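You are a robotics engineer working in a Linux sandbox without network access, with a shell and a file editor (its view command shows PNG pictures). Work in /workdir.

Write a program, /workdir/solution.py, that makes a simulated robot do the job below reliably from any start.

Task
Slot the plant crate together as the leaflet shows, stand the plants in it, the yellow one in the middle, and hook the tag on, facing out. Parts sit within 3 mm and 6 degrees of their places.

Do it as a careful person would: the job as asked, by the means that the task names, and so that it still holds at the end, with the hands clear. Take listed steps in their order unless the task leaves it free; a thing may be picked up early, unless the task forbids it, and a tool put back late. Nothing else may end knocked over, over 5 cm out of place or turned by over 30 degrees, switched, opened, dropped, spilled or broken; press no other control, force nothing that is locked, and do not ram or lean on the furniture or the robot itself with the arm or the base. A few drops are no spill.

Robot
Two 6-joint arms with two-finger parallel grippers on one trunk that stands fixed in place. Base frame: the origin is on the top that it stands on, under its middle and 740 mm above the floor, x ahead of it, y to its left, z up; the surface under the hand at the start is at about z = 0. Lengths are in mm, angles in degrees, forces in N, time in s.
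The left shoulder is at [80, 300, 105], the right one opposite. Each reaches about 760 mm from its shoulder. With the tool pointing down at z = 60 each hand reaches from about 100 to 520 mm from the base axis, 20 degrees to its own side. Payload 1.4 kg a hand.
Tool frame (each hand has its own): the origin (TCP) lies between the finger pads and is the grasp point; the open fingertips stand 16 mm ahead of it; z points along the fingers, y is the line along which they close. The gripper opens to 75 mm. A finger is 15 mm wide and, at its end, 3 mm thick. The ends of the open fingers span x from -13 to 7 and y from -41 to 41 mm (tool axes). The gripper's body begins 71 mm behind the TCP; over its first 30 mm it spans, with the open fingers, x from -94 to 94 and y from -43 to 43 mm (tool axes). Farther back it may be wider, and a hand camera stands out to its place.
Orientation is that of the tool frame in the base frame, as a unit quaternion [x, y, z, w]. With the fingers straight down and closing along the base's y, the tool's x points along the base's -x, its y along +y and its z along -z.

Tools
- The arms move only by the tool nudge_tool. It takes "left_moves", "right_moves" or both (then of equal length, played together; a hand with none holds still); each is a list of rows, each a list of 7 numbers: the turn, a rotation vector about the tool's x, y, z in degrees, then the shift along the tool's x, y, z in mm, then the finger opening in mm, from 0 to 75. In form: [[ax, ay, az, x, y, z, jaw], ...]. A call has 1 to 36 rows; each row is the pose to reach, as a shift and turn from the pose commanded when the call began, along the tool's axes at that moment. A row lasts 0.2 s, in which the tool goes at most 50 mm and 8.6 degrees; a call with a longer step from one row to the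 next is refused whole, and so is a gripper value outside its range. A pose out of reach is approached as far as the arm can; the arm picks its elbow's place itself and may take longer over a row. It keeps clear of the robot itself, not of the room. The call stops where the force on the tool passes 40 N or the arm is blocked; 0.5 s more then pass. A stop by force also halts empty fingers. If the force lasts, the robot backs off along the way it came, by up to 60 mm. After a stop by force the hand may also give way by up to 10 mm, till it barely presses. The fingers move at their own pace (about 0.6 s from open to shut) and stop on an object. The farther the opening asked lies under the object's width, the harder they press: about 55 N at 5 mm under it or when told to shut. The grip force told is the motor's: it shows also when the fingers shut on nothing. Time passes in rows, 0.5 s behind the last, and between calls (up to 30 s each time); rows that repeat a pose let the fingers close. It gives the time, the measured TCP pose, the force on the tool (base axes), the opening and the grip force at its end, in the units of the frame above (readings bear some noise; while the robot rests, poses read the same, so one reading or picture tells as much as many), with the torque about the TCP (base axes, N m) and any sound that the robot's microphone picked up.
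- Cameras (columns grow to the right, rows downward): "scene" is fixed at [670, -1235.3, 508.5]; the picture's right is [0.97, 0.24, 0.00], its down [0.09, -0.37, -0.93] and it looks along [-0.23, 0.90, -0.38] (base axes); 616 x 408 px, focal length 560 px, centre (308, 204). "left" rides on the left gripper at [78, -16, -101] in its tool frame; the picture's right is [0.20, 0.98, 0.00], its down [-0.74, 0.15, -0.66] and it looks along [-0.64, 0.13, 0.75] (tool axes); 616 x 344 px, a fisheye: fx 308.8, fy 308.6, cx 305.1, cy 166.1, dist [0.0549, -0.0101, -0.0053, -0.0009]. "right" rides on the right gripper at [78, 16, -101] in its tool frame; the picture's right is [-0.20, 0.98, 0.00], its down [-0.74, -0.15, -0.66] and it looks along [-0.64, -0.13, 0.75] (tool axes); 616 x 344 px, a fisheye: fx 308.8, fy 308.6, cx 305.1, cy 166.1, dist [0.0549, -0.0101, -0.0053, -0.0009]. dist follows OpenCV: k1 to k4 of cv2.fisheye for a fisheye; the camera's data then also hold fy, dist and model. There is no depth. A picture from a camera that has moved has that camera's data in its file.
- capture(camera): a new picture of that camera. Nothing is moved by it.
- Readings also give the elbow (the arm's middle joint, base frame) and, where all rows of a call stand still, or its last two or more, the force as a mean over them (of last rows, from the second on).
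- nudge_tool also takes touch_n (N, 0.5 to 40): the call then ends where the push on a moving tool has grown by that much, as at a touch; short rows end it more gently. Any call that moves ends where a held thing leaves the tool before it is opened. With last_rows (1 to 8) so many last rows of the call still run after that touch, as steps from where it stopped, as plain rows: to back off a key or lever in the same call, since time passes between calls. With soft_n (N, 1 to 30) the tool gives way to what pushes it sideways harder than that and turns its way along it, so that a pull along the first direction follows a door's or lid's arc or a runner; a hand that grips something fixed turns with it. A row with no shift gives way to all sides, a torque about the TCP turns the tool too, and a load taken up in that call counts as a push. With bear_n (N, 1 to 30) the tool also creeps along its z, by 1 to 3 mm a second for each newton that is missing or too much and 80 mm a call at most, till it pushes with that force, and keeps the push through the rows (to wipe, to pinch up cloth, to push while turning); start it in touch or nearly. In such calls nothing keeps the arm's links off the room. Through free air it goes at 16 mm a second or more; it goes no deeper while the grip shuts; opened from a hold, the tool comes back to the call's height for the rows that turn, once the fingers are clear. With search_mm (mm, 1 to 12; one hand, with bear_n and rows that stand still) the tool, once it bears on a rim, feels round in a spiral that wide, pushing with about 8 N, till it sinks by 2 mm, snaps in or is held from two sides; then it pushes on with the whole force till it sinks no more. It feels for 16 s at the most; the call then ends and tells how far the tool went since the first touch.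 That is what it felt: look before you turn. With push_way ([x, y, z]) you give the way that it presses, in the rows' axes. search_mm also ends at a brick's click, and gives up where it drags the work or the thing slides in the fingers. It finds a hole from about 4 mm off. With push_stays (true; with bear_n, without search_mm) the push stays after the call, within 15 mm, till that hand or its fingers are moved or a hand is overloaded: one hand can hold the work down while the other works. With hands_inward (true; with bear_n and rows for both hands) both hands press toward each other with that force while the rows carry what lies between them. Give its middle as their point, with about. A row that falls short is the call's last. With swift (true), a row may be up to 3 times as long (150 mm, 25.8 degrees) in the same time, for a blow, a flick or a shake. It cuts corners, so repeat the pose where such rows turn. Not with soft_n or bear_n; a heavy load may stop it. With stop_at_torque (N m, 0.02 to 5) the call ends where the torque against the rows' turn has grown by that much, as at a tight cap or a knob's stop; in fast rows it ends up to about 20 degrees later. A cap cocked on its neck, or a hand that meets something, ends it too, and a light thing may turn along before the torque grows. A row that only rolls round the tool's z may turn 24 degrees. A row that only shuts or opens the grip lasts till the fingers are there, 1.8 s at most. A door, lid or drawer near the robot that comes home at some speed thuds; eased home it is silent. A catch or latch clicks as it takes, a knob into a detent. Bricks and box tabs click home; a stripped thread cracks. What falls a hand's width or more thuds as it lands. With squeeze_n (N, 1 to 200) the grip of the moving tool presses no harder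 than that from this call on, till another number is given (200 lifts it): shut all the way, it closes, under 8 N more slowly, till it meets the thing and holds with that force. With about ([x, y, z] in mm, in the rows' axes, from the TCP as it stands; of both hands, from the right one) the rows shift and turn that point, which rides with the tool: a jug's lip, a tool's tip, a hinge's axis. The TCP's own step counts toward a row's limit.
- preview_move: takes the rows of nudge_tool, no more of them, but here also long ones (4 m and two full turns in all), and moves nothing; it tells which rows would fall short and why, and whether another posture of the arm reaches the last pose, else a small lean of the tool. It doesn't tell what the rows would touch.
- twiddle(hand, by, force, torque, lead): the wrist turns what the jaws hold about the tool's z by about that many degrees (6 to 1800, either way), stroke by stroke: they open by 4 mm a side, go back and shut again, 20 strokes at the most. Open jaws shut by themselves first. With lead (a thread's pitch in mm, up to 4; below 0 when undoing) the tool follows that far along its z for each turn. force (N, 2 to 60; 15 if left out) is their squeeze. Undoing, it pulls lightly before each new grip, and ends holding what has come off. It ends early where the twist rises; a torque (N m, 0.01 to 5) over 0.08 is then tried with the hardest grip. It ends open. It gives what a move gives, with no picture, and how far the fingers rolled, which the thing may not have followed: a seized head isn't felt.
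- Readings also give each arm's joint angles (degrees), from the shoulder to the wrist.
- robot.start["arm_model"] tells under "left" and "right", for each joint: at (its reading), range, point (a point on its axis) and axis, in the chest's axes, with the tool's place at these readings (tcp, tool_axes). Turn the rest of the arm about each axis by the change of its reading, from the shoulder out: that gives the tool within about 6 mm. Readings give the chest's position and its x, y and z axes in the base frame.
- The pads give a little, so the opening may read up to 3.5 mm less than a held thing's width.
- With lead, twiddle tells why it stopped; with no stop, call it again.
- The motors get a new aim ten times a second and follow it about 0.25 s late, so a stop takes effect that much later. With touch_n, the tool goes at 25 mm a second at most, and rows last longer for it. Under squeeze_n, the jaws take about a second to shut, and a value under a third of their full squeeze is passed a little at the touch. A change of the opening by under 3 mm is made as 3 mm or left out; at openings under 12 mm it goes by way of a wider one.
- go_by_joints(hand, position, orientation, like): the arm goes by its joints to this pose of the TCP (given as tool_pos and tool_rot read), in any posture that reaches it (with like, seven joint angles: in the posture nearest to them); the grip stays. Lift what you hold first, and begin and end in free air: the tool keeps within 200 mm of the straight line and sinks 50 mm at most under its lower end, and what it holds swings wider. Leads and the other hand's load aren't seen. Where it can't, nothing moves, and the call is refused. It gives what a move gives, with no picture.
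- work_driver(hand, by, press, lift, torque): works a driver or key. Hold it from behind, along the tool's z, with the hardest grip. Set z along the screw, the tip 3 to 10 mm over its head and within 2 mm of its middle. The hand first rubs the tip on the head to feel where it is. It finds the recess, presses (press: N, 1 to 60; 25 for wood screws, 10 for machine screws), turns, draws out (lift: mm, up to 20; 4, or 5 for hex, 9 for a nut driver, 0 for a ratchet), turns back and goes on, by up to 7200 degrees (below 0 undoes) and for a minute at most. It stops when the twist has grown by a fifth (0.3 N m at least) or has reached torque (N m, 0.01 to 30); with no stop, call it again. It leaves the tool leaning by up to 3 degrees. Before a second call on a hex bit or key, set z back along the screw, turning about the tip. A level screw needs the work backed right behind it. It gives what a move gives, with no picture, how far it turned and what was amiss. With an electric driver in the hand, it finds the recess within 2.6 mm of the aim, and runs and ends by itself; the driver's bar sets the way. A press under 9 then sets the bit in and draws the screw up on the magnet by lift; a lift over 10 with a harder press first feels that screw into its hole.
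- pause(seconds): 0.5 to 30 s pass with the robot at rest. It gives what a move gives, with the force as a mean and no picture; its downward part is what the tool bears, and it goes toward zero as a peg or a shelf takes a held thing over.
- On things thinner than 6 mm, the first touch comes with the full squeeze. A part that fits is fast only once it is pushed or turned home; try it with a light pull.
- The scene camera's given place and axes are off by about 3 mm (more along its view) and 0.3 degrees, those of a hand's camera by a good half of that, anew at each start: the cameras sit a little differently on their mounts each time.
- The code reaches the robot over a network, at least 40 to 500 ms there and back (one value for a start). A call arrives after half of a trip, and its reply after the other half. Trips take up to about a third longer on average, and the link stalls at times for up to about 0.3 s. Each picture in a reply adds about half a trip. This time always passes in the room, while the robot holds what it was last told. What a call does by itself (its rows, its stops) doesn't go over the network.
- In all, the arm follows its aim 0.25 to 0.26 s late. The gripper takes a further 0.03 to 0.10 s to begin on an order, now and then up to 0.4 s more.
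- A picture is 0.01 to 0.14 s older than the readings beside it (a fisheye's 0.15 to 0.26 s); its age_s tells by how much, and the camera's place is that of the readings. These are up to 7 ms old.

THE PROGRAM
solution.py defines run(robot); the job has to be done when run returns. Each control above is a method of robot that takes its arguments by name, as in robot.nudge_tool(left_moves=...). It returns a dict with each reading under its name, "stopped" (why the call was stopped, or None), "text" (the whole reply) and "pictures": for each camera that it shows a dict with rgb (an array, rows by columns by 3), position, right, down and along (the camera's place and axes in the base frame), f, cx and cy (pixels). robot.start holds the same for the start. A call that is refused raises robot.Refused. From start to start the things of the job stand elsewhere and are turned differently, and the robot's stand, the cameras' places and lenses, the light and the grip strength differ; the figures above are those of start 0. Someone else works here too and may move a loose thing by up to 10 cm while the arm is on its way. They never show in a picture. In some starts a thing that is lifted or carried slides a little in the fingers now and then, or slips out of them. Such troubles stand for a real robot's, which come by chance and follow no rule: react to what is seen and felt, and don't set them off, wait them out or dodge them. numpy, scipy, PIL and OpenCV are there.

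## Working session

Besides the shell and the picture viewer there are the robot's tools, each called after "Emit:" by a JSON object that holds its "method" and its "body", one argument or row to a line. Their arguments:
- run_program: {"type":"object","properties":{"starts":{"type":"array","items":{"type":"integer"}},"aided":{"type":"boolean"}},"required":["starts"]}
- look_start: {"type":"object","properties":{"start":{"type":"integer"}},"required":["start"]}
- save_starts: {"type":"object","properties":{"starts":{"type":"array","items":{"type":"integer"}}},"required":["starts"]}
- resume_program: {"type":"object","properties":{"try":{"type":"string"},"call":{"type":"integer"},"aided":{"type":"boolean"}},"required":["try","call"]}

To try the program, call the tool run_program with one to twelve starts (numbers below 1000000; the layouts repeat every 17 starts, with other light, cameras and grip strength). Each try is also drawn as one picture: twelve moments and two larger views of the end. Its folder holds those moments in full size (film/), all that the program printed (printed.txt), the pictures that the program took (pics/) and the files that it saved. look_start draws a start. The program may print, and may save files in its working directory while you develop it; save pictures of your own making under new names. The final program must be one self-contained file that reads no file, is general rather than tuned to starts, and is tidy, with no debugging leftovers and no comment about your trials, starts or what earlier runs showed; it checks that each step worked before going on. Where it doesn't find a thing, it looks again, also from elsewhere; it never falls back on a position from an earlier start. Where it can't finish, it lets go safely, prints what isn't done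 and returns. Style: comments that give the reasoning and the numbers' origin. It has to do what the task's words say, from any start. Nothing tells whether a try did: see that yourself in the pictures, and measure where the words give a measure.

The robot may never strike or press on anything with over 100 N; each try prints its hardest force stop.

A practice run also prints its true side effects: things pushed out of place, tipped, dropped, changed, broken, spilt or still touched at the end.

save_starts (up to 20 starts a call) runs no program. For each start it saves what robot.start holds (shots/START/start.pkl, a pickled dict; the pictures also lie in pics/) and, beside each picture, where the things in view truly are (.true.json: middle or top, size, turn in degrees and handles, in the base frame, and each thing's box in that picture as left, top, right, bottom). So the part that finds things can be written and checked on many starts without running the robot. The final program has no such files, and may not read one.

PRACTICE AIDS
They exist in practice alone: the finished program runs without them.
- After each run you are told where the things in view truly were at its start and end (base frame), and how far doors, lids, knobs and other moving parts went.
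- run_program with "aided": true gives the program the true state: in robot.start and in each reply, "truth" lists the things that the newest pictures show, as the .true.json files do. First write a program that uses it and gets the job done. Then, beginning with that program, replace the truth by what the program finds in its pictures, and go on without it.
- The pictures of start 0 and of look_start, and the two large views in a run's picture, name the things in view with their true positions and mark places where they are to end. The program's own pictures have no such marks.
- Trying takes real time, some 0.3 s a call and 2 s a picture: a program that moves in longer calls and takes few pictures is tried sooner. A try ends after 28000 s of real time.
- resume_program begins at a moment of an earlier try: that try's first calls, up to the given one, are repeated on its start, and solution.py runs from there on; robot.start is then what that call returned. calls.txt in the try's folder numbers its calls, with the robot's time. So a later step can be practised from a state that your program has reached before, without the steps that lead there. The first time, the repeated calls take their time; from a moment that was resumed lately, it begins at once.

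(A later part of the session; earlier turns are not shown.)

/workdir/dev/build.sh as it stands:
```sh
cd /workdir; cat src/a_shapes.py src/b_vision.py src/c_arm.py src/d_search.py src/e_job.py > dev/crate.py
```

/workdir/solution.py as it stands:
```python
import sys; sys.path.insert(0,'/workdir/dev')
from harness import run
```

```bash
cd /workdir; sed -n 1,379p src/c_arm.py
```

```text
# ---------------------------------------------------------------- the arm

JOINTS = [0, 1, 3, 4, 5, 6]  # the third of the seven readings belongs to no joint


class Arm:
    """Kinematics of the right arm; every method also takes stacks of joint angles or poses."""

    def __init__(self, start):
        model = start['arm_model']['right']
        chest = pose(np.array(start['chest axes'], float).T, start['chest position'])
        self.at, self.range = np.array(model['at'])[JOINTS], np.array(model['range'])[JOINTS]
        self.points = apply(chest, np.array(model['point'])[JOINTS])
        self.axes = unit(np.array(model['axis'])[JOINTS] @ chest[:3, :3].T)
        self.cross = np.array([np.cross(np.eye(3), axis) for axis in self.axes])
        self.tool = chest @ pose(Rotation.from_matrix(np.array(model['tool_axes']).T).as_matrix(), model['tcp'])
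        self.base = self.points[0] * (1, 1, 0)

    def links(self, q):
        a = np.radians(q - self.at)[..., None, None]
        R = np.eye(3) + np.sin(a) * self.cross + (1 - np.cos(a)) * (self.cross @ self.cross)
        M = pose(R, self.points - (R @ self.points[..., None])[..., 0])
        for i in range(1, 6):
            M[..., i, :, :] = M[..., i - 1, :, :] @ M[..., i, :, :]
        return M

    def forward(self, q):
        return self.links(q)[..., 5, :, :] @ self.tool

    def inverse(self, T, q=None):
        """Joint angles, elbow up, by damped least squares; NaN where the arm is too short."""
        if q is None:
            wrist = (T @ (-45, 0, -165, 1))[..., :3] - self.base  # where the last two axes meet
            bearing = np.degrees(np.arctan2(wrist[..., 1], wrist[..., 0]))
            roll = (bearing - np.degrees(np.arctan2(-T[..., 0, 1], T[..., 1, 1])) + 180) % 360 - 180
            q = np.stack(np.broadcast_arrays(bearing, 10, 95, 55, 90, roll), -1)
        q = np.broadcast_to(q, T.shape[:-2] + (6,))
        for _ in range(30):
            M = self.links(q)
            tool = M[..., 5, :, :] @ self.tool
            error = np.concatenate([(T - tool)[..., :3, 3], 200 * np.radians(turn_of(T @ inv(tool)))], -1)
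            if np.abs(error).max() < .01:
                break
            axes = (M[..., :3, :3] @ self.axes[..., None])[..., 0]
            points = (M[..., :3, :3] @ self.points[..., None])[..., 0] + M[..., :3, 3]
            J = np.concatenate([np.cross(axes, tool[..., None, :3, 3] - points), 200 * axes], -1)
            damped = J @ np.swapaxes(J, -1, -2) + 10 * np.eye(6)
            step = np.degrees(np.linalg.solve(damped, J @ error[..., None]))[..., 0]
            q = q + step / np.maximum(1, np.abs(step).max(-1, keepdims=True) / 25)
        return np.where(np.abs(error).max(-1, keepdims=True) < .1, q, np.nan)

    def room(self, q):
        """Degrees left to the nearest joint limit; for the elbow, each 2 mm left to stretch count as one."""
        stretch = q[..., 2] * np.abs(q[..., 2]) / 100 - 2
        limits = np.minimum(q - self.range[:, 0], self.range[:, 1] - q).min(-1)
        return np.nan_to_num(np.minimum(limits, stretch), nan=-90)

    def bearing(self, point):
        x, y = (point - self.base)[:2]
        return np.degrees(np.arctan2(y, x))

    def around(self, bearing, radius, z):
        return self.base + turn([0, 0, bearing]) @ (radius, 0, z)


class Belief:
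    """Kalman filter over everything that the readings get wrong or do not tell."""
    OFFSET = slice(0, 6)   # true minus read joint angles; drifts slowly with the posture
    SLOP = slice(6, 12)    # backlash and reading noise; new after every move
    MOUNT = slice(12, 18)  # the camera on its bracket
    GRIP = slice(18, 24)   # the held part in the fingers, in tool axes
    THINGS = 24            # then x, y and yaw of each thing

    def __init__(self, arm, q, things):
        self.arm, self.q, self.grasp = arm, q, np.eye(4)
        self.x = np.zeros(self.THINGS + 3 * things)
        self.P = np.eye(len(self.x))
        # The first joint's offset only turns the whole map, so it can stay near zero.
        self.reset(self.OFFSET, 0, (.2, 1.5, 1.5, 2.5, 3, 3))
        self.reset(self.MOUNT, 0, (1.3, 1.3, 1.8, .15, .15, .15))
        self.moved(q)

    def reset(self, slot, value, spread):
        self.x[slot], self.P[slot, :], self.P[:, slot] = value, 0, 0
        self.loosen(slot, spread)

    def loosen(self, slot, spread):
        self.P[slot, slot] += np.diag(np.square(spread))

    def moved(self, q):
        way = np.abs(q - self.q)
        self.loosen(self.OFFSET, np.sqrt(np.r_[.0005 * way[0], np.full(5, .0025 * way[1:].sum())]))
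        self.reset(self.SLOP, 0, (.15, .1, .1, .15, .15, .15))
        self.q = q

    @property
    def offset(self):
        return self.x[self.OFFSET]

    def tool(self, x=None):
        x = self.x if x is None else x
        return self.arm.forward(self.q + x[..., self.OFFSET] + x[..., self.SLOP])

    def camera(self, x=None):
        x = self.x if x is None else x
        return self.tool(x) @ CAMERA @ twist(x[..., self.MOUNT])

    def in_hand(self, x=None):
        x = self.x if x is None else x
        return twist(x[..., self.GRIP]) @ self.grasp

    def place(self, thing, x=None):
        s = (self.x if x is None else x)[..., thing.slot]
        return pose(turn(s[..., 2:] * UP), s * (1, 1, 0) + thing.z * UP)

    def expect(self, where):
        """Pose in the camera frame of what lies at where(x), its slope in x, and its covariance."""
        states = self.x + .01 * np.vstack([np.zeros(len(self.x)), np.eye(len(self.x))])
        T = inv(self.camera(states)) @ where(states)
        slope = untwist(inv(T[0]) @ T[1:]).T / .01
        return T[0], slope, slope @ self.P @ slope.T + np.diag(np.square([.05] * 3 + [.03] * 3))

    def update(self, expected, slope, spread, match):
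        gain = self.P @ slope.T @ inv(spread)
        self.x = self.x + gain @ untwist(inv(expected) @ match.T)
        self.P = self.P - gain @ (spread - match.covariance) @ gain.T
        self.P = (self.P + self.P.T) / 2


class Hand:
    """Moves the right hand.  Poses given to it are true ones; the command is kept in read terms."""
    # Enough to take up the friction and backlash of the joints that a descent leaves still.
    # Sideways, the swings of the first and the fifth joint nearly cancel at the fingers.
    DITHER = np.array([-.9, 0, 0, 0, -1.5, -1.5])

    def __init__(self, robot, things):
        self.robot, self.arm = robot, Arm(robot.start)
        self.belief = Belief(self.arm, self.arm.at, things)
        self.note(robot.start)
        self.command, self.jaw = self.belief.q, self.width
        self.lag = np.zeros(6)  # command minus joint angles at the end of an eased approach
        self.shunned = []  # poses that have led to trouble

    def note(self, reply):
        read = pose(Rotation.from_quat(reply['right_tool_rot']).as_matrix(), reply['right_tool_pos'])
        self.belief.moved(self.refined(read, np.array(reply['right_joint angles'])[JOINTS]))
        self.width = reply['right_width']

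    def refined(self, read, q):
        """Poses are read more finely than joint angles."""
        better = self.arm.inverse(read, q)
        return q if np.isnan(better).any() else better

    def look(self):
        """A picture is older than its readings, so it only counts once the soft arm has stopped swinging."""
        for _ in range(4):
            view = View(self.robot.capture(camera='right')['pictures']['right'], self.width)
            before, self.belief.q = self.belief.q, self.refined(view.read_pose @ inv(CAMERA), self.belief.q)
            if norm((self.arm.forward(self.belief.q) - self.arm.forward(before))[:3, 3]) < 1.3:
                break
            self.note(self.robot.pause(seconds=1))
        return view

    def joints(self, T):
        """Readings at which the tool truly is at T."""
        q = self.arm.inverse(T) - self.belief.offset
        if np.isnan(q).any():
            self.balk(T.reshape(-1, 4, 4)[-1], 'a pose is out of reach')
        return q

    def balk(self, T, why):
        self.shunned.append(T)
        raise Retry(why)

    def play(self, path, jaw=None, **options):
        """One row for each set of joint angles, and one more so that the arm is at rest for a picture."""
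        goal = self.arm.forward(path[-1] + self.belief.offset)
        if (self.arm.room(np.array(path)) < -2).any():
            self.balk(goal, 'a pose is out of reach')
        self.jaw = self.jaw if jaw is None else jaw
        path = list(path) + [path[-1]]
        for first in range(0, len(path), 36):
            part = np.array(path[first:first + 36])
            steps = untwist(inv(self.arm.forward(self.command)) @ self.arm.forward(part))
            rows = np.c_[steps[:, 3:], steps[:, :3], np.full(len(part), self.jaw)]
            try:
                reply = self.robot.nudge_tool(right_moves=rows.tolist(), **options)
            except self.robot.Refused as why:
                self.balk(goal, 'a move was refused: %s' % why)
            self.note(reply)
            if reply['stopped'] or 'out of reach' in reply['text']:
                self.command = self.belief.q  # the command stays about where the tool got to
                if 'left the tool' in reply['text']:
                    raise Retry('a part has slipped')
                self.balk(goal, reply['stopped'] or 'a row fell short')
            self.command = part[-1]

    def rows(self, knots, pace=35.):
        """Joint angles along straight runs from the command through the knots, pace mm a row at most."""
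        path, last = [], self.command
        for knot in knots:
            fine = self.arm.forward(np.linspace(last, knot, 21))
            steps = untwist(inv(fine[:-1]) @ fine[1:])
            count = 20 * max(norm(steps[:, :3], axis=1).max() / pace, norm(steps[:, 3:], axis=1).max() / 7.5)
            path += list(np.linspace(last, knot, int(count) + 2)[1:])
            last = knot
        return path

    def slide(self, shift, pace=8., **options):
        """Straight on by a true shift, whatever the command is ahead of the tool."""
        T = self.arm.forward(self.command + self.belief.offset)
        count = int(norm(shift) / pace) + 1
        self.play(self.joints(shifted(T, np.linspace(0, shift, count + 1)[1:])), **options)

    def line(self, T, away):
        """Joint angles from T + away to T; slow at the end, or the stretched arm swings by a centimetre."""
        far = norm(away)
        distances = np.r_[np.arange(far, 14, -7), np.arange(min(14, far), 0, -2), 0]
        return self.joints(shifted(T, distances[:, None] * unit(away)))

    def straight(self, T, rest=0):
        """To T, which is turned much as the tool is, and stay there for so many rows."""
        line = self.line(T, (self.arm.forward(self.command + self.belief.offset) - T)[:3, 3])
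        self.play(self.rows(line) + rest * [line[-1]])

    def ease(self, T, away, lead=()):
        """Come in straight from T + away, each joint from the same side every time.

        The joints stick and slip by over a millimetre in small moves, but such an approach
        ends at the same lag behind the command to about 0.3 mm, and the lag can be learnt.
        """
        line = self.line(T, away) + self.lag
        swing = [line[0] + share * self.DITHER for share in (0, 1, 1, .66, .33)]
        self.play(self.rows([*lead, line[0]], 20) + swing + list(line))

    def learn(self, reached, gain=1.):
        """Take the lag from the true pose in which the last eased approach ended."""
        self.lag = np.clip(self.lag + gain * (self.command - self.joints(reached) - self.lag), -2, 2)

    def set_jaw(self, opening, **options):
        self.play([self.command] * 2, opening, **options)

    def relax(self):
        """Take the spring out of the soft joints, so that nothing jumps when the fingers open."""
        self.play(self.rows([self.belief.q], 8))


# ---------------------------------------------------------------- keeping clear

# Points on a finger (x, y outward from the pad, z, radius), then the body, camera and wrist.
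FINGER_SKIN = np.array([(x, y, z, 1) for z, plan in {
    15: ((5, 1), (-6, 1)), 0: ((5, 1), (4, 6), (-15, 1)), -15: ((5, 1), (4, 12), (-27, 1)),
    -30: ((5, 1), (4, 18), (-20, 10), (-41, 1)), -46: ((4, 1), (4, 25), (-30, 14), (-64, 2)),
    -60: ((4, 25), (-45, 18), (-90, 4))}.items() for x, y in plan]
    + [(0, 3, 0, 3), (-2, 6, -15, 6), (-4, 9, -30, 9), (-8, 12, -46, 12)])  # balls inside, so no slat fits between
BODY_SKIN = np.array([(x, y, -86, 15) for x in (-10, -45, -80) for y in (-28, 28)]
                     + [(88, 18, -113, 24), (45, 10, -122, 12), (-45, 0, -125, 38), (-45, 0, -165, 42)], float)
# Solids (x, y, z, half sizes, radius): the arm's own column and shoulder, with the margin that the robot
# keeps from them, then the trunk's foot, neck and leaning pole.
TRUNK = [(60, -300, 75, 0, 0, 75, 64), (60, -300, 175, 0, 0, 25, 45), (5, 0, 22, 0, 0, 23, 50),
         (5, 0, 75, 0, 0, 30, 30)] + [(-20 * i, 0, 100 + 55 * i, 0, 0, 28, 28) for i in range(1, 6)]
CRUISE = 92.  # the lowest point of hand and load travels this high: over the posts, which are 78
OVER_PLANTS = 106.  # and this high among the plants, which stand 99 high on their board
CRAMPED = 35.  # the cost of a pose in which the hand has 2 mm of air on two sides
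HOPELESS = 4 * CRAMPED
OWN_ROOM = 400.  # the hand starts within this radius of its base, so nothing tall stands there


def skin(opening, load=None):
    finger = FINGER_SKIN + (0, opening / 2, 0, 0)
    return np.vstack([finger, finger * (1, -1, 1, 1), BODY_SKIN] + ([] if load is None else [load]))


def lowest(T, points):
    return (apply(T, points[:, :3])[..., 2] - points[:, 3]).min(-1)


class Space:
    """The solids on the table, inside a fence round the work: the leaflet stands just outside it."""

    def __init__(self, hand, bodies, without=()):
        self.arm = arm = hand.arm
        self.offset, self.shunned = hand.belief.offset, hand.shunned
        self.solids = [(np.eye(4), np.array(s, float)) for s in TRUNK]
        corners = [arm.around(a, OWN_ROOM, 0) for a in range(0, 360, 10)]
        for piece, T in bodies:
            corners += list(apply(T, piece.shape.skin()[:, :3]))
            if piece not in without:
                self.solids += [(inv(T), np.array(s)) for s in piece.shape.solids]
        self.fence = ConvexHull(np.array(corners)[:, :2]).equations

    def beyond(self, points):
        """How far the points lie outside the fence."""
        return (points[..., :2] @ self.fence[:, :2].T + self.fence[:, 2]).max(-1)

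    def gaps(self, T, points, ground=0.):
        """Distance of the hand at the poses T from each solid, from the fence and from the ground."""
        P, radius = apply(T, points[:, :3]).astype(np.float32), points[:, 3].astype(np.float32)
        gaps = []
        for back, s in self.solids:
            d = np.abs(apply(back.astype(np.float32), P) - s[:3].astype(np.float32)) - s[3:6].astype(np.float32)
            side = np.hypot(*np.maximum(d[..., :2], 0).T).T + np.minimum(d[..., :2].max(-1), 0) - s[6]
            gap = np.hypot(np.maximum(side, 0), np.maximum(d[..., 2], 0)) + np.minimum(np.maximum(side, d[..., 2]), 0)
            gaps.append((gap - radius).min(-1))
        # The leaflet leans back, so the fence may do so too.
        gaps.append((25 - self.beyond(P) + .25 * P[..., 2] - radius).min(-1))
        gaps.append((P[..., 2] - radius).min(-1) - ground)
        return np.stack(gaps, -1)

    def cost(self, T, points):
        """How cramped the poses T are, for the hand and for the joints; infinite where they fail."""
        room = self.arm.room(self.arm.inverse(T) - self.offset)
        cost = np.full(room.shape, np.inf)
        able = room > 0
        if able.any():
            room, gaps = room[able], self.gaps(T[able], points)
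            # The solids are a little too large, so a slight overlap may yet pass.  The cost rises steeply
            # before a pose fails, so that the one chosen still works when the map has shifted a little.
            least = gaps.min(-1)
            cost[able] = (np.maximum(15 - room, 0) ** 2 / 10 + (np.maximum(12 - gaps, 0) ** 2).sum(-1) / 10
                          + 25 * np.maximum(4 - room, 0) + np.where(least < -3, np.inf, 15 * np.maximum(2 - least, 0)))
            for bad in self.shunned:
                cost[able] += 25 * np.exp(-((untwist(inv(bad) @ T[able]) / np.repeat((50, 10), 3)) ** 2).sum(-1))
        return cost

    def above(self, T, points, height):
        """The nearest pose at that height; the wrist may only get there leaning outward, drawn in or unwound."""
        if lowest(T, points) >= height and self.arm.room(self.arm.inverse(T) - self.offset) > 2.5:
            return T
        bearing = self.arm.bearing(T[:3, 3])
        out, unwind = turn([0, 0, bearing]), turn_of(aim((0, 0, 0), bearing, 20) @ inv(T))
        ways = np.array(list(itertools.product(range(0, 35, 5), (0, 20, 45, 80, 130, 200), (0, 22))))
        best = np.inf, None
        for share in 0, .15, .3, .6, 1:
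            poses = pose(turn(-ways[:, :1] * out[:, 1]) @ turn(share * unwind) @ T[:3, :3],
                         T[:3, 3] - ways[:, 1:2] * out[:, 0])
            poses[:, 2, 3] += np.maximum(height - lowest(poses, points), 0) + ways[:, 2]
            cost = self.cost(poses, points) + ways @ (.3, .08, .08)
            if cost.min() < best[0]:
                best = cost.min(), poses[cost.argmin()]
            if best[0] < 2 * CRAMPED:
                break
        if best[1] is None:
            raise Retry('no way up to cruising height')
        return best[1]

    def route(self, start, end, points, rng, ground=0.):
        """Knots of a way in joint space: straight if that is clear, else the best of random detours."""
        ends = self.arm.forward(np.array([start, end]) + self.offset)
        tight = self.gaps(ends, points, ground)
        share = np.linspace(0, 1, 9)[1:, None]

        def cost(vias):
            knots = np.concatenate([np.tile(start, (len(vias), 1, 1)), vias, np.tile(end, (len(vias), 1, 1))], 1)
            q = (knots[:, :-1, None] * (1 - share) + knots[:, 1:, None] * share).reshape(len(vias), -1, 6)
            T = self.arm.forward(q + self.offset)
            # 18 mm of air are wanted, less only near an end that is tighter itself.
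            distance = norm(T[..., None, :3, 3] - ends[:, :3, 3], axis=-1)[..., None]
            wanted = np.minimum(18, (tight - 2 + .1 * distance).min(-2))
            short = np.maximum(wanted - self.gaps(T, points, ground), 0).max(-1)
            strain = (short ** 2).mean(1) + 10 * (np.maximum(1.5 - self.arm.room(q), 0) ** 2).mean(1)
            swing = norm(np.diff(knots, axis=1), axis=2).sum(1)
            length = distance[:, 0, 0, 0] + norm(np.diff(T[..., :3, 3], axis=1), axis=2).sum(1)
            return strain, strain + .01 * swing + .02 * length

        best = np.linspace(start, end, 4)[1:3]
        strain, least = cost(best[None])
        if strain[0] < .3:
            return [end]
        size = min(norm(end - start) / 40 + .3, 1.5) * np.array([5, 10, 10, 10, 8, 10])
        for scale in 1, 1, .7, .5, .3, .2:
            common = rng.normal(size=(24, 1, 6))
            vias = best + scale * size * (.8 * common + .6 * rng.normal(size=(24, 2, 6)))
            total = cost(vias)[1]
            if total.min() < least:
                best, least = vias[total.argmin()], total.min()
        return [*best, end]
```

```bash
cd /workdir; grep -n "SAY\|TAKE\|FIND\|locate_lying\|PERCH\|STAGE" runs/053_start101/detail.txt | tail -30; ls runs/053_start101 runs/053_start101/film; cat dev/ov.py dev/pics.py
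```

```text
7:[42] TAKE post timber board [ -26. -110.] heading 180 tilt 15 t 44.8 cpu 51
43:[75] TAKE post timber board [  26.1 -110.2] heading -0 tilt 15 t 137.8 cpu 56
71:[102] TAKE post timber board [ -78.  -110.2] heading -180 tilt 20 t 183.8 cpu 60
99:[129] TAKE post timber board [  78.6 -110.2] heading -0 tilt 15 t 236.0 cpu 64
127:[158] TAKE long slat timber board [-0.  60.3] heading -0 tilt 15 t 282.8 cpu 68
159:[187] TAKE long slat timber board [ -0.8 119. ] heading -179 tilt 15 t 335.8 cpu 73
164:[200] SAY Trying again: a part has slipped
167:[203] SAY Trying again: the loose part is not where it was
168:[203] FIND loose part
172:[209] locate_lying True [424.6  -1.4   0. ] 7.211468354939001 [  0.    0.    0.   57.7 -38.5 -53.5]
177:[211] TAKE long slat loose part [0. 0.] heading 128 tilt 15 t 384.6 cpu 86
180:[221] SAY Trying again: the loose part is not where it was
181:[223] FIND loose part
185:[230] locate_lying True [445.7  12.7   0. ] -0.2515346629763826 [  0.    0.    0.   66.7 -31.8 -43.8]
190:[232] SAY Stopped: the fingers cannot get at the fallen long slat.  Not done: long slat, end slat, end slat, plant, plant, plant, tag.
runs/053_start101:
calls.txt
detail.txt
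film
film.png
log.pkl
ov.pkl
pics
printed.txt
solution.py
states.pkl

runs/053_start101/film:
00_0s.png
01_19s.png
02_43s.png
03_96s.png
04_121s.png
05_143s.png
06_178s.png
07_216s.png
08_253s.png
09_299s.png
10_372s.png
11_433s.png
# python3 dev/ov.py RUN out.png scale cols [crop=x0,y0,x1,y1] [raw] calls...
import sys,pickle,cv2,numpy as np,os
d,out,scale,cols=sys.argv[1],sys.argv[2],float(sys.argv[3]),int(sys.argv[4])
rest=sys.argv[5:]; crop=(0,0,616,344); raw='raw' in rest; both='both' in rest; gain=1
for a in rest:
    if a.startswith('crop='): crop=tuple(map(int,a[5:].split(',')))
    if a.startswith('gain='): gain=float(a[5:])
calls=[int(a) for a in rest if a.isdigit()]
L=pickle.load(open('/workdir/runs/%s/log.pkl'%d,'rb'))
f='/workdir/runs/%s/ov.pkl'%d
OV=pickle.load(open(f,'rb')) if os.path.exists(f) else []
ims=[]
for c in calls:
  while L[c][0]!='capture': c+=1
  for mode in ((0,1) if both else (0,) if raw else (1,)):
    p=list(L[c][2]['pictures'].values())[0]
    im=cv2.imdecode(p['rgb'],1)[:,:,::-1][crop[1]:crop[3],crop[0]:crop[2]]
    im=(255*(im/255.)**(1/gain)).astype(np.uint8)
    im=np.ascontiguousarray(cv2.resize(im,None,fx=scale,fy=scale,interpolation=cv2.INTER_CUBIC))
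    if mode:
      for n,px,found,share in OV:
        if n==c:
            for (x,y),ok in zip((px-crop[:2]+.5)*scale-.5,found): cv2.circle(im,(int(round(x)),int(round(y))),1 if scale>2.5 else 0,(0,255,0) if ok else (0,0,255),-1)
    cv2.putText(im,str(c),(3,14),0,.5,(255,255,255),1)
    ims.append(im)
while len(ims)%cols: ims.append(0*ims[0])
cv2.imwrite('/workdir/v/'+out,np.vstack([np.hstack(ims[i:i+cols]) for i in range(0,len(ims),cols)]))
import sys; sys.path.insert(0,'/workdir/dev')
import harness as H, numpy as np, cv2
L=H.load(sys.argv[1]); cols=int(sys.argv[2]); ims=[]
for c in sys.argv[3:]:
    im=list(L[int(c)][2]['pictures'].values())[0]['rgb'][...,::-1].copy(); cv2.putText(im,c,(5,20),0,.6,(0,255,255),2); ims.append(im)
while len(ims)%cols: ims.append(0*ims[0])
cv2.imwrite('/workdir/v/p.png',np.vstack([np.hstack(ims[i:i+cols]) for i in range(0,len(ims),cols)]))
```

```bash
cd /workdir; sh dev/build.sh; cp dev/crate.py solution.py; diff -r src dev/src_052 && echo same; awk 'length>120' solution.py | wc -l; python3 -m pyflakes solution.py 2>&1 | head; python3 -c "import ast;ast.parse(open('solution.py').read())"; grep -n "open(\|import \|truth\|print(" solution.py; sed -n 1,40p solution.py; cat dev/check.py
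```

```text
same
0
python3.13: No module named pyflakes
9:import collections
10:import contextlib
11:import copy
12:import functools
13:import itertools
14:from dataclasses import dataclass, replace
16:import cv2
17:import numpy as np
18:from scipy.linalg import block_diag
19:from scipy.optimize import least_squares
20:from scipy.spatial import ConvexHull, cKDTree
21:from scipy.spatial.transform import Rotation
2099:                print('Trying again:', why)
2119:        print('The crate is built, planted and tagged.')
2122:        print('Stopped: %s.  Not done: %s.' % (why, ', '.join(left) or 'the last check'))
"""Slot the plant crate together, stand the plants in it and hook the tag on.

The right arm does all of it; the left one stays where it is, clear of the leaflet.
The joint readings are degrees off while the joinery has 0.75 mm of play, so every
fit is made by the hand camera: outlines of the kit's parts are matched to the
picture, and a Kalman filter keeps the arm's errors, the places of the things and
the seat of the held part in the fingers.  Lengths are in mm, angles in degrees.
"""
import collections
import contextlib
import copy
import functools
import itertools
from dataclasses import dataclass, replace

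import cv2
import numpy as np
from scipy.linalg import block_diag
from scipy.optimize import least_squares
from scipy.spatial import ConvexHull, cKDTree
from scipy.spatial.transform import Rotation


class Retry(Exception):
    """The step at hand has to be planned anew."""


class Moved(Retry):
    """A thing is not where the map has it."""

    def __init__(self, thing):
        super().__init__('the %s is not where it was' % thing.name)
        self.thing = thing


class GiveUp(Exception):
    """The job cannot be finished."""


# ---------------------------------------------------------------- poses (4 x 4)
"""paste run_program text on stdin: how far each part is from its place"""
import sys,re,numpy as np
txt=sys.stdin.read()
for m in re.finditer(r'truly, at the end \(base frame, mm\): (.*)',txt):
    items=re.findall(r'([a-z ]+?) middle \[([^\]]*)\], turned (-?[\d.]+)',m.group(1))
    it=[(n.strip(),np.array(eval(p)),float(y)) for n,p,y in items]
    f=[i for i in it if i[0]=='crate floor'][0]; a=np.radians(f[2]); R=np.array([[np.cos(a),np.sin(a)],[-np.sin(a),np.cos(a)]])
    print(' | '.join('%s %s %d'%(n.split()[0],np.round(R@(p[:2]-f[1][:2]),1),p[2]) for n,p,y in it if 'crate' not in n))
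```

Emit:
{"method": "run_program", "body": {
  "starts": [102,103,104,105,106]
}}

```text
start 102: the program ran to its end; ended at 901 s after 421 calls; force stops 0; side effects: none; picture: runs/055_start102/film.png
truly, at the start (base frame, mm): crate floor middle [467.0, -282.0, 10.0], turned -39.0 degrees; grooved corner post middle [91.0, -97.0, 44.0], turned -41.0 degrees; grooved corner post middle [130.0, -131.0, 44.0], turned 49.0 degrees; grooved corner post middle [169.0, -165.0, 44.0], turned 49.0 degrees; grooved corner post middle [209.0, -199.0, 44.0], turned -41.0 degrees; long slat middle [301.0, 26.0, 33.0], turned -41.0 degrees; long slat middle [261.0, -19.0, 33.0], turned -41.0 degrees; end slat middle [165.0, -42.0, 33.0], turned -41.0 degrees; end slat middle [253.0, -118.0, 33.0], turned -41.0 degrees; pink dwarf dianthus middle [603.0, -474.0, 54.0], turned 44.0 degrees; yellow dwarf dianthus middle [700.0, -548.0, 54.0], turned 114.0 degrees; pink dwarf dianthus middle [710.0, -442.0, 54.0], turned -176.0 degrees; chalk tag middle [579.0, -580.0, 34.0], turned -46.0 degrees; plant crate leaflet middle [563.0, 4.0, 133.0], turned -45.0 degrees; crate timber board middle [222.0, -65.0, 10.0], turned -41.0 degrees
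truly, at the end (base frame, mm): crate floor middle [467.0, -282.0, 10.0], turned -39.0 degrees; grooved corner post middle [582.0, -317.0, 44.0], turned 141.0 degrees; grooved corner post middle [408.0, -176.0, 44.0], turned -129.0 degrees; grooved corner post middle [526.0, -388.0, 44.0], turned 50.0 degrees; grooved corner post middle [352.0, -246.0, 44.0], turned -39.0 degrees; long slat middle [438.0, -319.0, 45.0], turned 141.0 degrees; long slat middle [496.0, -245.0, 45.0], turned 141.0 degrees; end slat middle [556.0, -354.0, 45.0], turned -128.0 degrees; end slat middle [378.0, -210.0, 45.0], turned 51.0 degrees; pink dwarf dianthus middle [415.0, -240.0, 54.0], turned 122.0 degrees; yellow dwarf dianthus middle [467.0, -282.0, 54.0], turned 176.0 degrees; pink dwarf dianthus middle [518.0, -323.0, 54.0], turned -156.0 degrees; chalk tag middle [439.0, -318.0, 56.0], turned -39.0 degrees; plant crate leaflet middle [563.0, 4.0, 133.0], turned -45.0 degrees; crate timber board middle [223.0, -64.0, 10.0], turned -41.0 degrees; crate plant board middle [652.0, -510.0, 24.0], turned -46.0 degrees
The crate is built, planted and tagged.

start 103: the program ran to its end; ended at 717 s after 409 calls; force stops 0; side effects: none; picture: runs/055_start103/film.png
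truly, at the start (base frame, mm): crate floor middle [445.0, -216.0, 10.0], turned -47.0 degrees; grooved corner post middle [113.0, -43.0, 44.0], turned -44.0 degrees; grooved corner post middle [150.0, -79.0, 44.0], turned 46.0 degrees; grooved corner post middle [188.0, -116.0, 44.0], turned 46.0 degrees; grooved corner post middle [225.0, -152.0, 44.0], turned -44.0 degrees; long slat middle [330.0, 67.0, 33.0], turned -44.0 degrees; long slat middle [288.0, 24.0, 33.0], turned -44.0 degrees; end slat middle [190.0, 7.0, 33.0], turned -44.0 degrees; end slat middle [273.0, -74.0, 33.0], turned -44.0 degrees; pink dwarf dianthus middle [613.0, -401.0, 54.0], turned 63.0 degrees; yellow dwarf dianthus middle [730.0, -437.0, 54.0], turned 133.0 degrees; pink dwarf dianthus middle [703.0, -334.0, 54.0], turned -157.0 degrees; chalk tag middle [627.0, -508.0, 34.0], turned -27.0 degrees; crate plant board middle [671.0, -419.0, 24.0], turned -27.0 degrees; crate timber board middle [246.0, -19.0, 10.0], turned -44.0 degrees; plant crate leaflet middle [654.0, 17.0, 133.0], turned -45.0 degrees
truly, at the end (base frame, mm): crate floor middle [445.0, -216.0, 10.0], turned -47.0 degrees; grooved corner post middle [554.0, -266.0, 44.0], turned 133.0 degrees; grooved corner post middle [489.0, -328.0, 44.0], turned 42.0 degrees; grooved corner post middle [335.0, -165.0, 44.0], turned -46.0 degrees; long slat middle [411.0, -248.0, 45.0], turned 134.0 degrees; long slat middle [479.0, -183.0, 45.0], turned 134.0 degrees; end slat middle [366.0, -133.0, 45.0], turned -137.0 degrees; end slat middle [523.0, -298.0, 45.0], turned 44.0 degrees; pink dwarf dianthus middle [399.0, -169.0, 54.0], turned 123.0 degrees; yellow dwarf dianthus middle [446.0, -216.0, 54.0], turned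 178.0 degrees; pink dwarf dianthus middle [489.0, -264.0, 54.0], turned -157.0 degrees; chalk tag middle [410.0, -247.0, 56.0], turned -46.0 degrees; crate timber board middle [247.0, -17.0, 10.0], turned -44.0 degrees; plant crate leaflet middle [654.0, 17.0, 133.0], turned -45.0 degrees; crate plant board middle [672.0, -418.0, 24.0], turned -27.0 degrees
The crate is built, planted and tagged.

start 104: the program ran to its end; ended at 740 s after 447 calls; force stops 0; side effects: none; picture: runs/055_start104/film.png
truly, at the start (base frame, mm): crate floor middle [374.0, -328.0, 10.0], turned -28.0 degrees; grooved corner post middle [93.0, -64.0, 44.0], turned -51.0 degrees; grooved corner post middle [126.0, -105.0, 44.0], turned 39.0 degrees; grooved corner post middle [159.0, -145.0, 44.0], turned 39.0 degrees; grooved corner post middle [192.0, -185.0, 44.0], turned -51.0 degrees; long slat middle [321.0, 20.0, 33.0], turned -51.0 degrees; long slat middle [274.0, -18.0, 33.0], turned -51.0 degrees; end slat middle [176.0, -23.0, 33.0], turned -51.0 degrees; end slat middle [249.0, -113.0, 33.0], turned -51.0 degrees; pink dwarf dianthus middle [607.0, -462.0, 54.0], turned 58.0 degrees; yellow dwarf dianthus middle [719.0, -509.0, 54.0], turned 128.0 degrees; pink dwarf dianthus middle [702.0, -404.0, 54.0], turned -162.0 degrees; chalk tag middle [610.0, -570.0, 34.0], turned -32.0 degrees; crate timber board middle [228.0, -55.0, 10.0], turned -51.0 degrees; crate plant board middle [663.0, -485.0, 24.0], turned -32.0 degrees; plant crate leaflet middle [666.0, -63.0, 133.0], turned -46.0 degrees
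truly, at the end (base frame, mm): crate floor middle [374.0, -328.0, 10.0], turned -28.0 degrees; grooved corner post middle [494.0, -342.0, 44.0], turned 149.0 degrees; grooved corner post middle [452.0, -421.0, 44.0], turned 61.0 degrees; grooved corner post middle [255.0, -315.0, 44.0], turned -28.0 degrees; grooved corner post middle [297.0, -235.0, 44.0], turned -116.0 degrees; long slat middle [353.0, -369.0, 45.0], turned 152.0 degrees; long slat middle [398.0, -286.0, 45.0], turned 152.0 degrees; end slat middle [475.0, -382.0, 45.0], turned -118.0 degrees; end slat middle [274.0, -274.0, 45.0], turned 62.0 degrees; pink dwarf dianthus middle [315.0, -298.0, 54.0], turned 140.0 degrees; yellow dwarf dianthus middle [372.0, -328.0, 54.0], turned -151.0 degrees; pink dwarf dianthus middle [432.0, -360.0, 54.0], turned -136.0 degrees; chalk tag middle [352.0, -368.0, 56.0], turned -28.0 degrees; crate timber board middle [228.0, -55.0, 10.0], turned -51.0 degrees; crate plant board middle [663.0, -485.0, 24.0], turned -32.0 degrees
Trying again: the long slat does not go home
Trying again: a part has slipped
Trying again: the yellow plant is not where it was
The crate is built, planted and tagged.

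start 105: the program ran to its end; ended at 689 s after 425 calls; force stops 0; side effects: none; picture: runs/055_start105/film.png
truly, at the start (base frame, mm): crate floor middle [451.0, -292.0, 10.0], turned -34.0 degrees; grooved corner post middle [96.0, -86.0, 44.0], turned -48.0 degrees; grooved corner post middle [130.0, -125.0, 44.0], turned 42.0 degrees; grooved corner post middle [165.0, -164.0, 44.0], turned 42.0 degrees; grooved corner post middle [200.0, -203.0, 44.0], turned -48.0 degrees; long slat middle [320.0, 8.0, 33.0], turned -48.0 degrees; long slat middle [275.0, -32.0, 33.0], turned -48.0 degrees; end slat middle [176.0, -41.0, 33.0], turned -48.0 degrees; end slat middle [253.0, -128.0, 33.0], turned -48.0 degrees; pink dwarf dianthus middle [596.0, -471.0, 54.0], turned 49.0 degrees; yellow dwarf dianthus middle [700.0, -534.0, 54.0], turned 119.0 degrees; pink dwarf dianthus middle [699.0, -428.0, 54.0], turned -171.0 degrees; chalk tag middle [583.0, -579.0, 34.0], turned -41.0 degrees; crate timber board middle [230.0, -71.0, 10.0], turned -48.0 degrees; plant crate leaflet middle [677.0, -95.0, 133.0], turned -40.0 degrees; crate plant board middle [648.0, -503.0, 24.0], turned -41.0 degrees
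truly, at the end (base frame, mm): crate floor middle [451.0, -292.0, 10.0], turned -34.0 degrees; grooved corner post middle [568.0, -318.0, 44.0], turned 145.0 degrees; grooved corner post middle [518.0, -392.0, 44.0], turned 57.0 degrees; grooved corner post middle [383.0, -192.0, 44.0], turned -124.0 degrees; grooved corner post middle [332.0, -266.0, 44.0], turned -34.0 degrees; long slat middle [424.0, -331.0, 45.0], turned 146.0 degrees; long slat middle [476.0, -252.0, 45.0], turned 146.0 degrees; end slat middle [545.0, -356.0, 45.0], turned -124.0 degrees; end slat middle [355.0, -228.0, 45.0], turned 56.0 degrees; pink dwarf dianthus middle [395.0, -256.0, 54.0], turned 131.0 degrees; yellow dwarf dianthus middle [449.0, -292.0, 54.0], turned -170.0 degrees; pink dwarf dianthus middle [505.0, -330.0, 54.0], turned -160.0 degrees; chalk tag middle [425.0, -331.0, 56.0], turned -34.0 degrees; crate timber board middle [230.0, -71.0, 10.0], turned -48.0 degrees; crate plant board middle [649.0, -502.0, 24.0], turned -41.0 degrees
The crate is built, planted and tagged.

start 106: the program ran to its end; ended at 735 s after 439 calls; force stops 0; side effects: none; picture: runs/055_start106/film.png
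truly, at the start (base frame, mm): crate floor middle [465.0, -197.0, 10.0], turned -43.0 degrees; grooved corner post middle [107.0, -46.0, 44.0], turned -44.0 degrees; grooved corner post middle [145.0, -81.0, 44.0], turned 46.0 degrees; grooved corner post middle [183.0, -117.0, 44.0], turned 46.0 degrees; grooved corner post middle [220.0, -153.0, 44.0], turned -44.0 degrees; long slat middle [323.0, 67.0, 33.0], turned -44.0 degrees; long slat middle [281.0, 23.0, 33.0], turned -44.0 degrees; end slat middle [184.0, 6.0, 33.0], turned -44.0 degrees; end slat middle [268.0, -74.0, 33.0], turned -44.0 degrees; pink dwarf dianthus middle [601.0, -393.0, 54.0], turned 56.0 degrees; yellow dwarf dianthus middle [711.0, -444.0, 54.0], turned 126.0 degrees; pink dwarf dianthus middle [698.0, -339.0, 54.0], turned -164.0 degrees; chalk tag middle [600.0, -501.0, 34.0], turned -34.0 degrees; crate plant board middle [656.0, -419.0, 24.0], turned -34.0 degrees; plant crate leaflet middle [548.0, 84.0, 133.0], turned -49.0 degrees; crate timber board middle [240.0, -20.0, 10.0], turned -44.0 degrees
truly, at the end (base frame, mm): crate floor middle [465.0, -197.0, 10.0], turned -43.0 degrees; grooved corner post middle [577.0, -240.0, 44.0], turned 137.0 degrees; grooved corner post middle [352.0, -154.0, 44.0], turned -43.0 degrees; grooved corner post middle [516.0, -307.0, 44.0], turned 49.0 degrees; long slat middle [432.0, -232.0, 45.0], turned 137.0 degrees; long slat middle [497.0, -163.0, 45.0], turned 137.0 degrees; end slat middle [548.0, -276.0, 45.0], turned -132.0 degrees; end slat middle [380.0, -120.0, 45.0], turned 47.0 degrees; pink dwarf dianthus middle [416.0, -153.0, 54.0], turned 118.0 degrees; yellow dwarf dianthus middle [463.0, -197.0, 54.0], turned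 112.0 degrees; pink dwarf dianthus middle [513.0, -242.0, 54.0], turned -163.0 degrees; chalk tag middle [431.0, -231.0, 56.0], turned -42.0 degrees; plant crate leaflet middle [548.0, 84.0, 133.0], turned -49.0 degrees; crate timber board middle [239.0, -21.0, 10.0], turned -44.0 degrees; crate plant board middle [655.0, -419.0, 24.0], turned -34.0 degrees
The crate is built, planted and tagged.
```

```bash
cd /workdir; cmp solution.py dev/crate.py && echo same; cmp solution.py runs/055_start102/solution.py && echo same2; ls runs | tail -6
```

```text
same
same2
054_start98
055_start102
055_start103
055_start104
055_start105
055_start106
```

Emit:
{"method": "run_program", "body": {
  "starts": [107,108,109,110,111]
}}

```text
start 107: the program ran to its end; ended at 803 s after 446 calls; force stops 0; side effects: none; picture: runs/056_start107/film.png
truly, at the start (base frame, mm): crate floor middle [409.0, -272.0, 10.0], turned -59.0 degrees; grooved corner post middle [85.0, -69.0, 44.0], turned -45.0 degrees; grooved corner post middle [122.0, -105.0, 44.0], turned 45.0 degrees; grooved corner post middle [159.0, -142.0, 44.0], turned 45.0 degrees; grooved corner post middle [195.0, -179.0, 44.0], turned -45.0 degrees; long slat middle [303.0, 39.0, 33.0], turned -45.0 degrees; long slat middle [260.0, -4.0, 33.0], turned -45.0 degrees; end slat middle [163.0, -19.0, 33.0], turned -45.0 degrees; end slat middle [245.0, -101.0, 33.0], turned -45.0 degrees; pink dwarf dianthus middle [613.0, -445.0, 54.0], turned 32.0 degrees; yellow dwarf dianthus middle [693.0, -537.0, 54.0], turned 102.0 degrees; pink dwarf dianthus middle [725.0, -435.0, 54.0], turned 172.0 degrees; chalk tag middle [568.0, -544.0, 34.0], turned -58.0 degrees; crate timber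 board middle [218.0, -46.0, 10.0], turned -45.0 degrees; crate plant board middle [653.0, -491.0, 24.0], turned -58.0 degrees; plant crate leaflet middle [655.0, -54.0, 133.0], turned -43.0 degrees
truly, at the end (base frame, mm): crate floor middle [409.0, -272.0, 10.0], turned -59.0 degrees; grooved corner post middle [313.0, -199.0, 44.0], turned -59.0 degrees; grooved corner post middle [429.0, -390.0, 44.0], turned 31.0 degrees; grooved corner post middle [390.0, -153.0, 44.0], turned -149.0 degrees; grooved corner post middle [506.0, -344.0, 44.0], turned 121.0 degrees; long slat middle [369.0, -295.0, 45.0], turned 121.0 degrees; long slat middle [450.0, -246.0, 45.0], turned 121.0 degrees; end slat middle [351.0, -173.0, 45.0], turned -149.0 degrees; end slat middle [469.0, -369.0, 45.0], turned 31.0 degrees; pink dwarf dianthus middle [376.0, -216.0, 54.0], turned 79.0 degrees; yellow dwarf dianthus middle [412.0, -272.0, 54.0], turned 177.0 degrees; pink dwarf dianthus middle [443.0, -328.0, 54.0], turned -154.0 degrees; chalk tag middle [370.0, -295.0, 56.0], turned -59.0 degrees; crate timber board middle [220.0, -44.0, 10.0], turned -45.0 degrees; crate plant board middle [653.0, -491.0, 24.0], turned -58.0 degrees; plant crate leaflet middle [655.0, -54.0, 133.0], turned -43.0 degrees
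The crate is built, planted and tagged.

start 108: the program ran to its end; ended at 729 s after 418 calls; force stops 0; side effects: none; picture: runs/056_start108/film.png
truly, at the start (base frame, mm): crate floor middle [422.0, -243.0, 10.0], turned -17.0 degrees; grooved corner post middle [81.0, -81.0, 44.0], turned -42.0 degrees; grooved corner post middle [119.0, -116.0, 44.0], turned 48.0 degrees; grooved corner post middle [158.0, -151.0, 44.0], turned 48.0 degrees; grooved corner post middle [196.0, -186.0, 44.0], turned -42.0 degrees; long slat middle [293.0, 37.0, 33.0], turned -42.0 degrees; long slat middle [253.0, -8.0, 33.0], turned -42.0 degrees; end slat middle [156.0, -28.0, 33.0], turned -42.0 degrees; end slat middle [242.0, -106.0, 33.0], turned -42.0 degrees; pink dwarf dianthus middle [594.0, -504.0, 54.0], turned 71.0 degrees; yellow dwarf dianthus middle [714.0, -525.0, 54.0], turned 141.0 degrees; pink dwarf dianthus middle [674.0, -427.0, 54.0], turned -149.0 degrees; chalk tag middle [621.0, -609.0, 34.0], turned -19.0 degrees; crate timber board middle [212.0, -52.0, 10.0], turned -42.0 degrees; plant crate leaflet middle [643.0, -57.0, 133.0], turned -48.0 degrees
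truly, at the end (base frame, mm): crate floor middle [422.0, -243.0, 10.0], turned -17.0 degrees; grooved corner post middle [542.0, -233.0, 44.0], turned 162.0 degrees; grooved corner post middle [328.0, -167.0, 44.0], turned -107.0 degrees; grooved corner post middle [516.0, -319.0, 44.0], turned 72.0 degrees; grooved corner post middle [302.0, -253.0, 44.0], turned -18.0 degrees; long slat middle [408.0, -288.0, 45.0], turned 163.0 degrees; long slat middle [435.0, -197.0, 45.0], turned 163.0 degrees; end slat middle [532.0, -276.0, 45.0], turned -107.0 degrees; end slat middle [312.0, -209.0, 45.0], turned 73.0 degrees; pink dwarf dianthus middle [358.0, -224.0, 54.0], turned 144.0 degrees; yellow dwarf dianthus middle [421.0, -244.0, 54.0], turned -118.0 degrees; pink dwarf dianthus middle [484.0, -264.0, 54.0], turned -106.0 degrees; chalk tag middle [409.0, -288.0, 56.0], turned -17.0 degrees; crate timber board middle [211.0, -53.0, 10.0], turned -42.0 degrees; crate plant board middle [654.0, -514.0, 24.0], turned -19.0 degrees; plant crate leaflet middle [643.0, -57.0, 133.0], turned -48.0 degrees
The crate is built, planted and tagged.

start 109: the program ran to its end; ended at 723 s after 383 calls; force stops 0; side effects: none; picture: runs/056_start109/film.png
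truly, at the start (base frame, mm): crate floor middle [465.0, -273.0, 10.0], turned -54.0 degrees; grooved corner post middle [109.0, -107.0, 44.0], turned -44.0 degrees; grooved corner post middle [147.0, -143.0, 44.0], turned 46.0 degrees; grooved corner post middle [184.0, -179.0, 44.0], turned 46.0 degrees; grooved corner post middle [222.0, -215.0, 44.0], turned -44.0 degrees; long slat middle [324.0, 6.0, 33.0], turned -44.0 degrees; long slat middle [283.0, -38.0, 33.0], turned -44.0 degrees; end slat middle [186.0, -55.0, 33.0], turned -44.0 degrees; end slat middle [269.0, -136.0, 33.0], turned -44.0 degrees; pink dwarf dianthus middle [620.0, -456.0, 54.0], turned 56.0 degrees; yellow dwarf dianthus middle [731.0, -506.0, 54.0], turned 126.0 degrees; pink dwarf dianthus middle [717.0, -400.0, 54.0], turned -164.0 degrees; chalk tag middle [620.0, -564.0, 34.0], turned -34.0 degrees; crate timber board middle [241.0, -81.0, 10.0], turned -44.0 degrees; plant crate leaflet middle [585.0, -13.0, 133.0], turned -50.0 degrees; crate plant board middle [675.0, -481.0, 24.0], turned -34.0 degrees
truly, at the end (base frame, mm): crate floor middle [465.0, -273.0, 10.0], turned -54.0 degrees; grooved corner post middle [567.0, -337.0, 44.0], turned 126.0 degrees; grooved corner post middle [436.0, -155.0, 44.0], turned -144.0 degrees; grooved corner post middle [495.0, -390.0, 44.0], turned 35.0 degrees; grooved corner post middle [363.0, -208.0, 44.0], turned -54.0 degrees; long slat middle [505.0, -245.0, 45.0], turned 126.0 degrees; long slat middle [426.0, -299.0, 45.0], turned 126.0 degrees; end slat middle [398.0, -179.0, 45.0], turned -144.0 degrees; end slat middle [532.0, -366.0, 45.0], turned 36.0 degrees; pink dwarf dianthus middle [426.0, -220.0, 54.0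], turned 123.0 degrees; yellow dwarf dianthus middle [770.0, -430.0, 34.0], turned 136.0 degrees; pink dwarf dianthus middle [503.0, -327.0, 54.0], turned -157.0 degrees; chalk tag middle [620.0, -564.0, 34.0], turned -34.0 degrees; plant crate leaflet middle [585.0, -13.0, 133.0], turned -50.0 degrees; crate timber board middle [240.0, -82.0, 10.0], turned -44.0 degrees; crate plant board middle [675.0, -481.0, 24.0], turned -34.0 degrees
Trying again: the yellow plant is not where it was
Stopped: the fingers cannot get at the fallen plant.  Not done: plant, tag.

start 110: the program ran to its end; ended at 724 s after 430 calls; force stops 0; side effects: none; picture: runs/056_start110/film.png
truly, at the start (base frame, mm): crate floor middle [401.0, -331.0, 10.0], turned -51.0 degrees; grooved corner post middle [93.0, -103.0, 44.0], turned -37.0 degrees; grooved corner post middle [134.0, -134.0, 44.0], turned 53.0 degrees; grooved corner post middle [176.0, -166.0, 44.0], turned 53.0 degrees; grooved corner post middle [217.0, -197.0, 44.0], turned -37.0 degrees; long slat middle [293.0, 34.0, 33.0], turned -37.0 degrees; long slat middle [257.0, -14.0, 33.0], turned -37.0 degrees; end slat middle [163.0, -43.0, 33.0], turned -37.0 degrees; end slat middle [255.0, -113.0, 33.0], turned -37.0 degrees; pink dwarf dianthus middle [607.0, -461.0, 54.0], turned 33.0 degrees; yellow dwarf dianthus middle [690.0, -550.0, 54.0], turned 103.0 degrees; pink dwarf dianthus middle [718.0, -448.0, 54.0], turned 173.0 degrees; chalk tag middle [565.0, -561.0, 34.0], turned -57.0 degrees; crate timber board middle [221.0, -62.0, 10.0], turned -37.0 degrees; plant crate leaflet middle [654.0, -73.0, 133.0], turned -44.0 degrees; crate plant board middle [648.0, -506.0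, 24.0], turned -57.0 degrees
truly, at the end (base frame, mm): crate floor middle [401.0, -331.0, 10.0], turned -51.0 degrees; grooved corner post middle [507.0, -389.0, 44.0], turned 129.0 degrees; grooved corner post middle [365.0, -215.0, 44.0], turned -141.0 degrees; grooved corner post middle [437.0, -445.0, 44.0], turned 39.0 degrees; grooved corner post middle [295.0, -272.0, 44.0], turned -50.0 degrees; long slat middle [364.0, -360.0, 45.0], turned 129.0 degrees; long slat middle [437.0, -300.0, 45.0], turned 129.0 degrees; end slat middle [328.0, -243.0, 45.0], turned -141.0 degrees; end slat middle [473.0, -419.0, 45.0], turned 39.0 degrees; pink dwarf dianthus middle [359.0, -281.0, 54.0], turned 119.0 degrees; yellow dwarf dianthus middle [401.0, -331.0, 54.0], turned -173.0 degrees; pink dwarf dianthus middle [443.0, -382.0, 54.0], turned -163.0 degrees; chalk tag middle [364.0, -358.0, 56.0], turned -51.0 degrees; crate timber board middle [221.0, -62.0, 10.0], turned -37.0 degrees; crate plant board middle [648.0, -506.0, 24.0], turned -57.0 degrees
The crate is built, planted and tagged.

start 111: the program ran to its end; ended at 762 s after 443 calls; force stops 0; side effects: none; picture: runs/056_start111/film.png
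truly, at the start (base frame, mm): crate floor middle [405.0, -281.0, 10.0], turned -36.0 degrees; grooved corner post middle [82.0, -78.0, 44.0], turned -51.0 degrees; grooved corner post middle [115.0, -118.0, 44.0], turned 39.0 degrees; grooved corner post middle [148.0, -158.0, 44.0], turned 39.0 degrees; grooved corner post middle [181.0, -199.0, 44.0], turned -51.0 degrees; long slat middle [310.0, 8.0, 33.0], turned -51.0 degrees; long slat middle [263.0, -31.0, 33.0], turned -51.0 degrees; end slat middle [164.0, -36.0, 33.0], turned -51.0 degrees; end slat middle [238.0, -126.0, 33.0], turned -51.0 degrees; pink dwarf dianthus middle [611.0, -458.0, 54.0], turned 61.0 degrees; yellow dwarf dianthus middle [725.0, -500.0, 54.0], turned 131.0 degrees; pink dwarf dianthus middle [703.0, -396.0, 54.0], turned -159.0 degrees; chalk tag middle [619.0, -566.0, 34.0], turned -29.0 degrees; crate timber board middle [217.0, -69.0, 10.0], turned -51.0 degrees; crate plant board middle [668.0, -479.0, 24.0], turned -29.0 degrees; plant crate leaflet middle [670.0, -59.0, 133.0], turned -46.0 degrees
truly, at the end (base frame, mm): crate floor middle [405.0, -281.0, 10.0], turned -36.0 degrees; grooved corner post middle [522.0, -311.0, 44.0], turned 144.0 degrees; grooved corner post middle [469.0, -384.0, 44.0], turned 54.0 degrees; grooved corner post middle [287.0, -251.0, 44.0], turned -36.0 degrees; grooved corner post middle [341.0, -179.0, 44.0], turned -126.0 degrees; long slat middle [377.0, -319.0, 45.0], turned 144.0 degrees; long slat middle [433.0, -242.0, 45.0], turned 144.0 degrees; end slat middle [498.0, -348.0, 45.0], turned -126.0 degrees; end slat middle [311.0, -214.0, 45.0], turned 54.0 degrees; pink dwarf dianthus middle [352.0, -244.0, 54.0],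 turned 161.0 degrees; yellow dwarf dianthus middle [404.0, -282.0, 54.0], turned 156.0 degrees; pink dwarf dianthus middle [458.0, -321.0, 54.0], turned -135.0 degrees; chalk tag middle [378.0, -319.0, 56.0], turned -36.0 degrees; crate timber board middle [217.0, -68.0, 10.0], turned -50.0 degrees; crate plant board middle [668.0, -478.0, 24.0], turned -29.0 degrees
The crate is built, planted and tagged.
```

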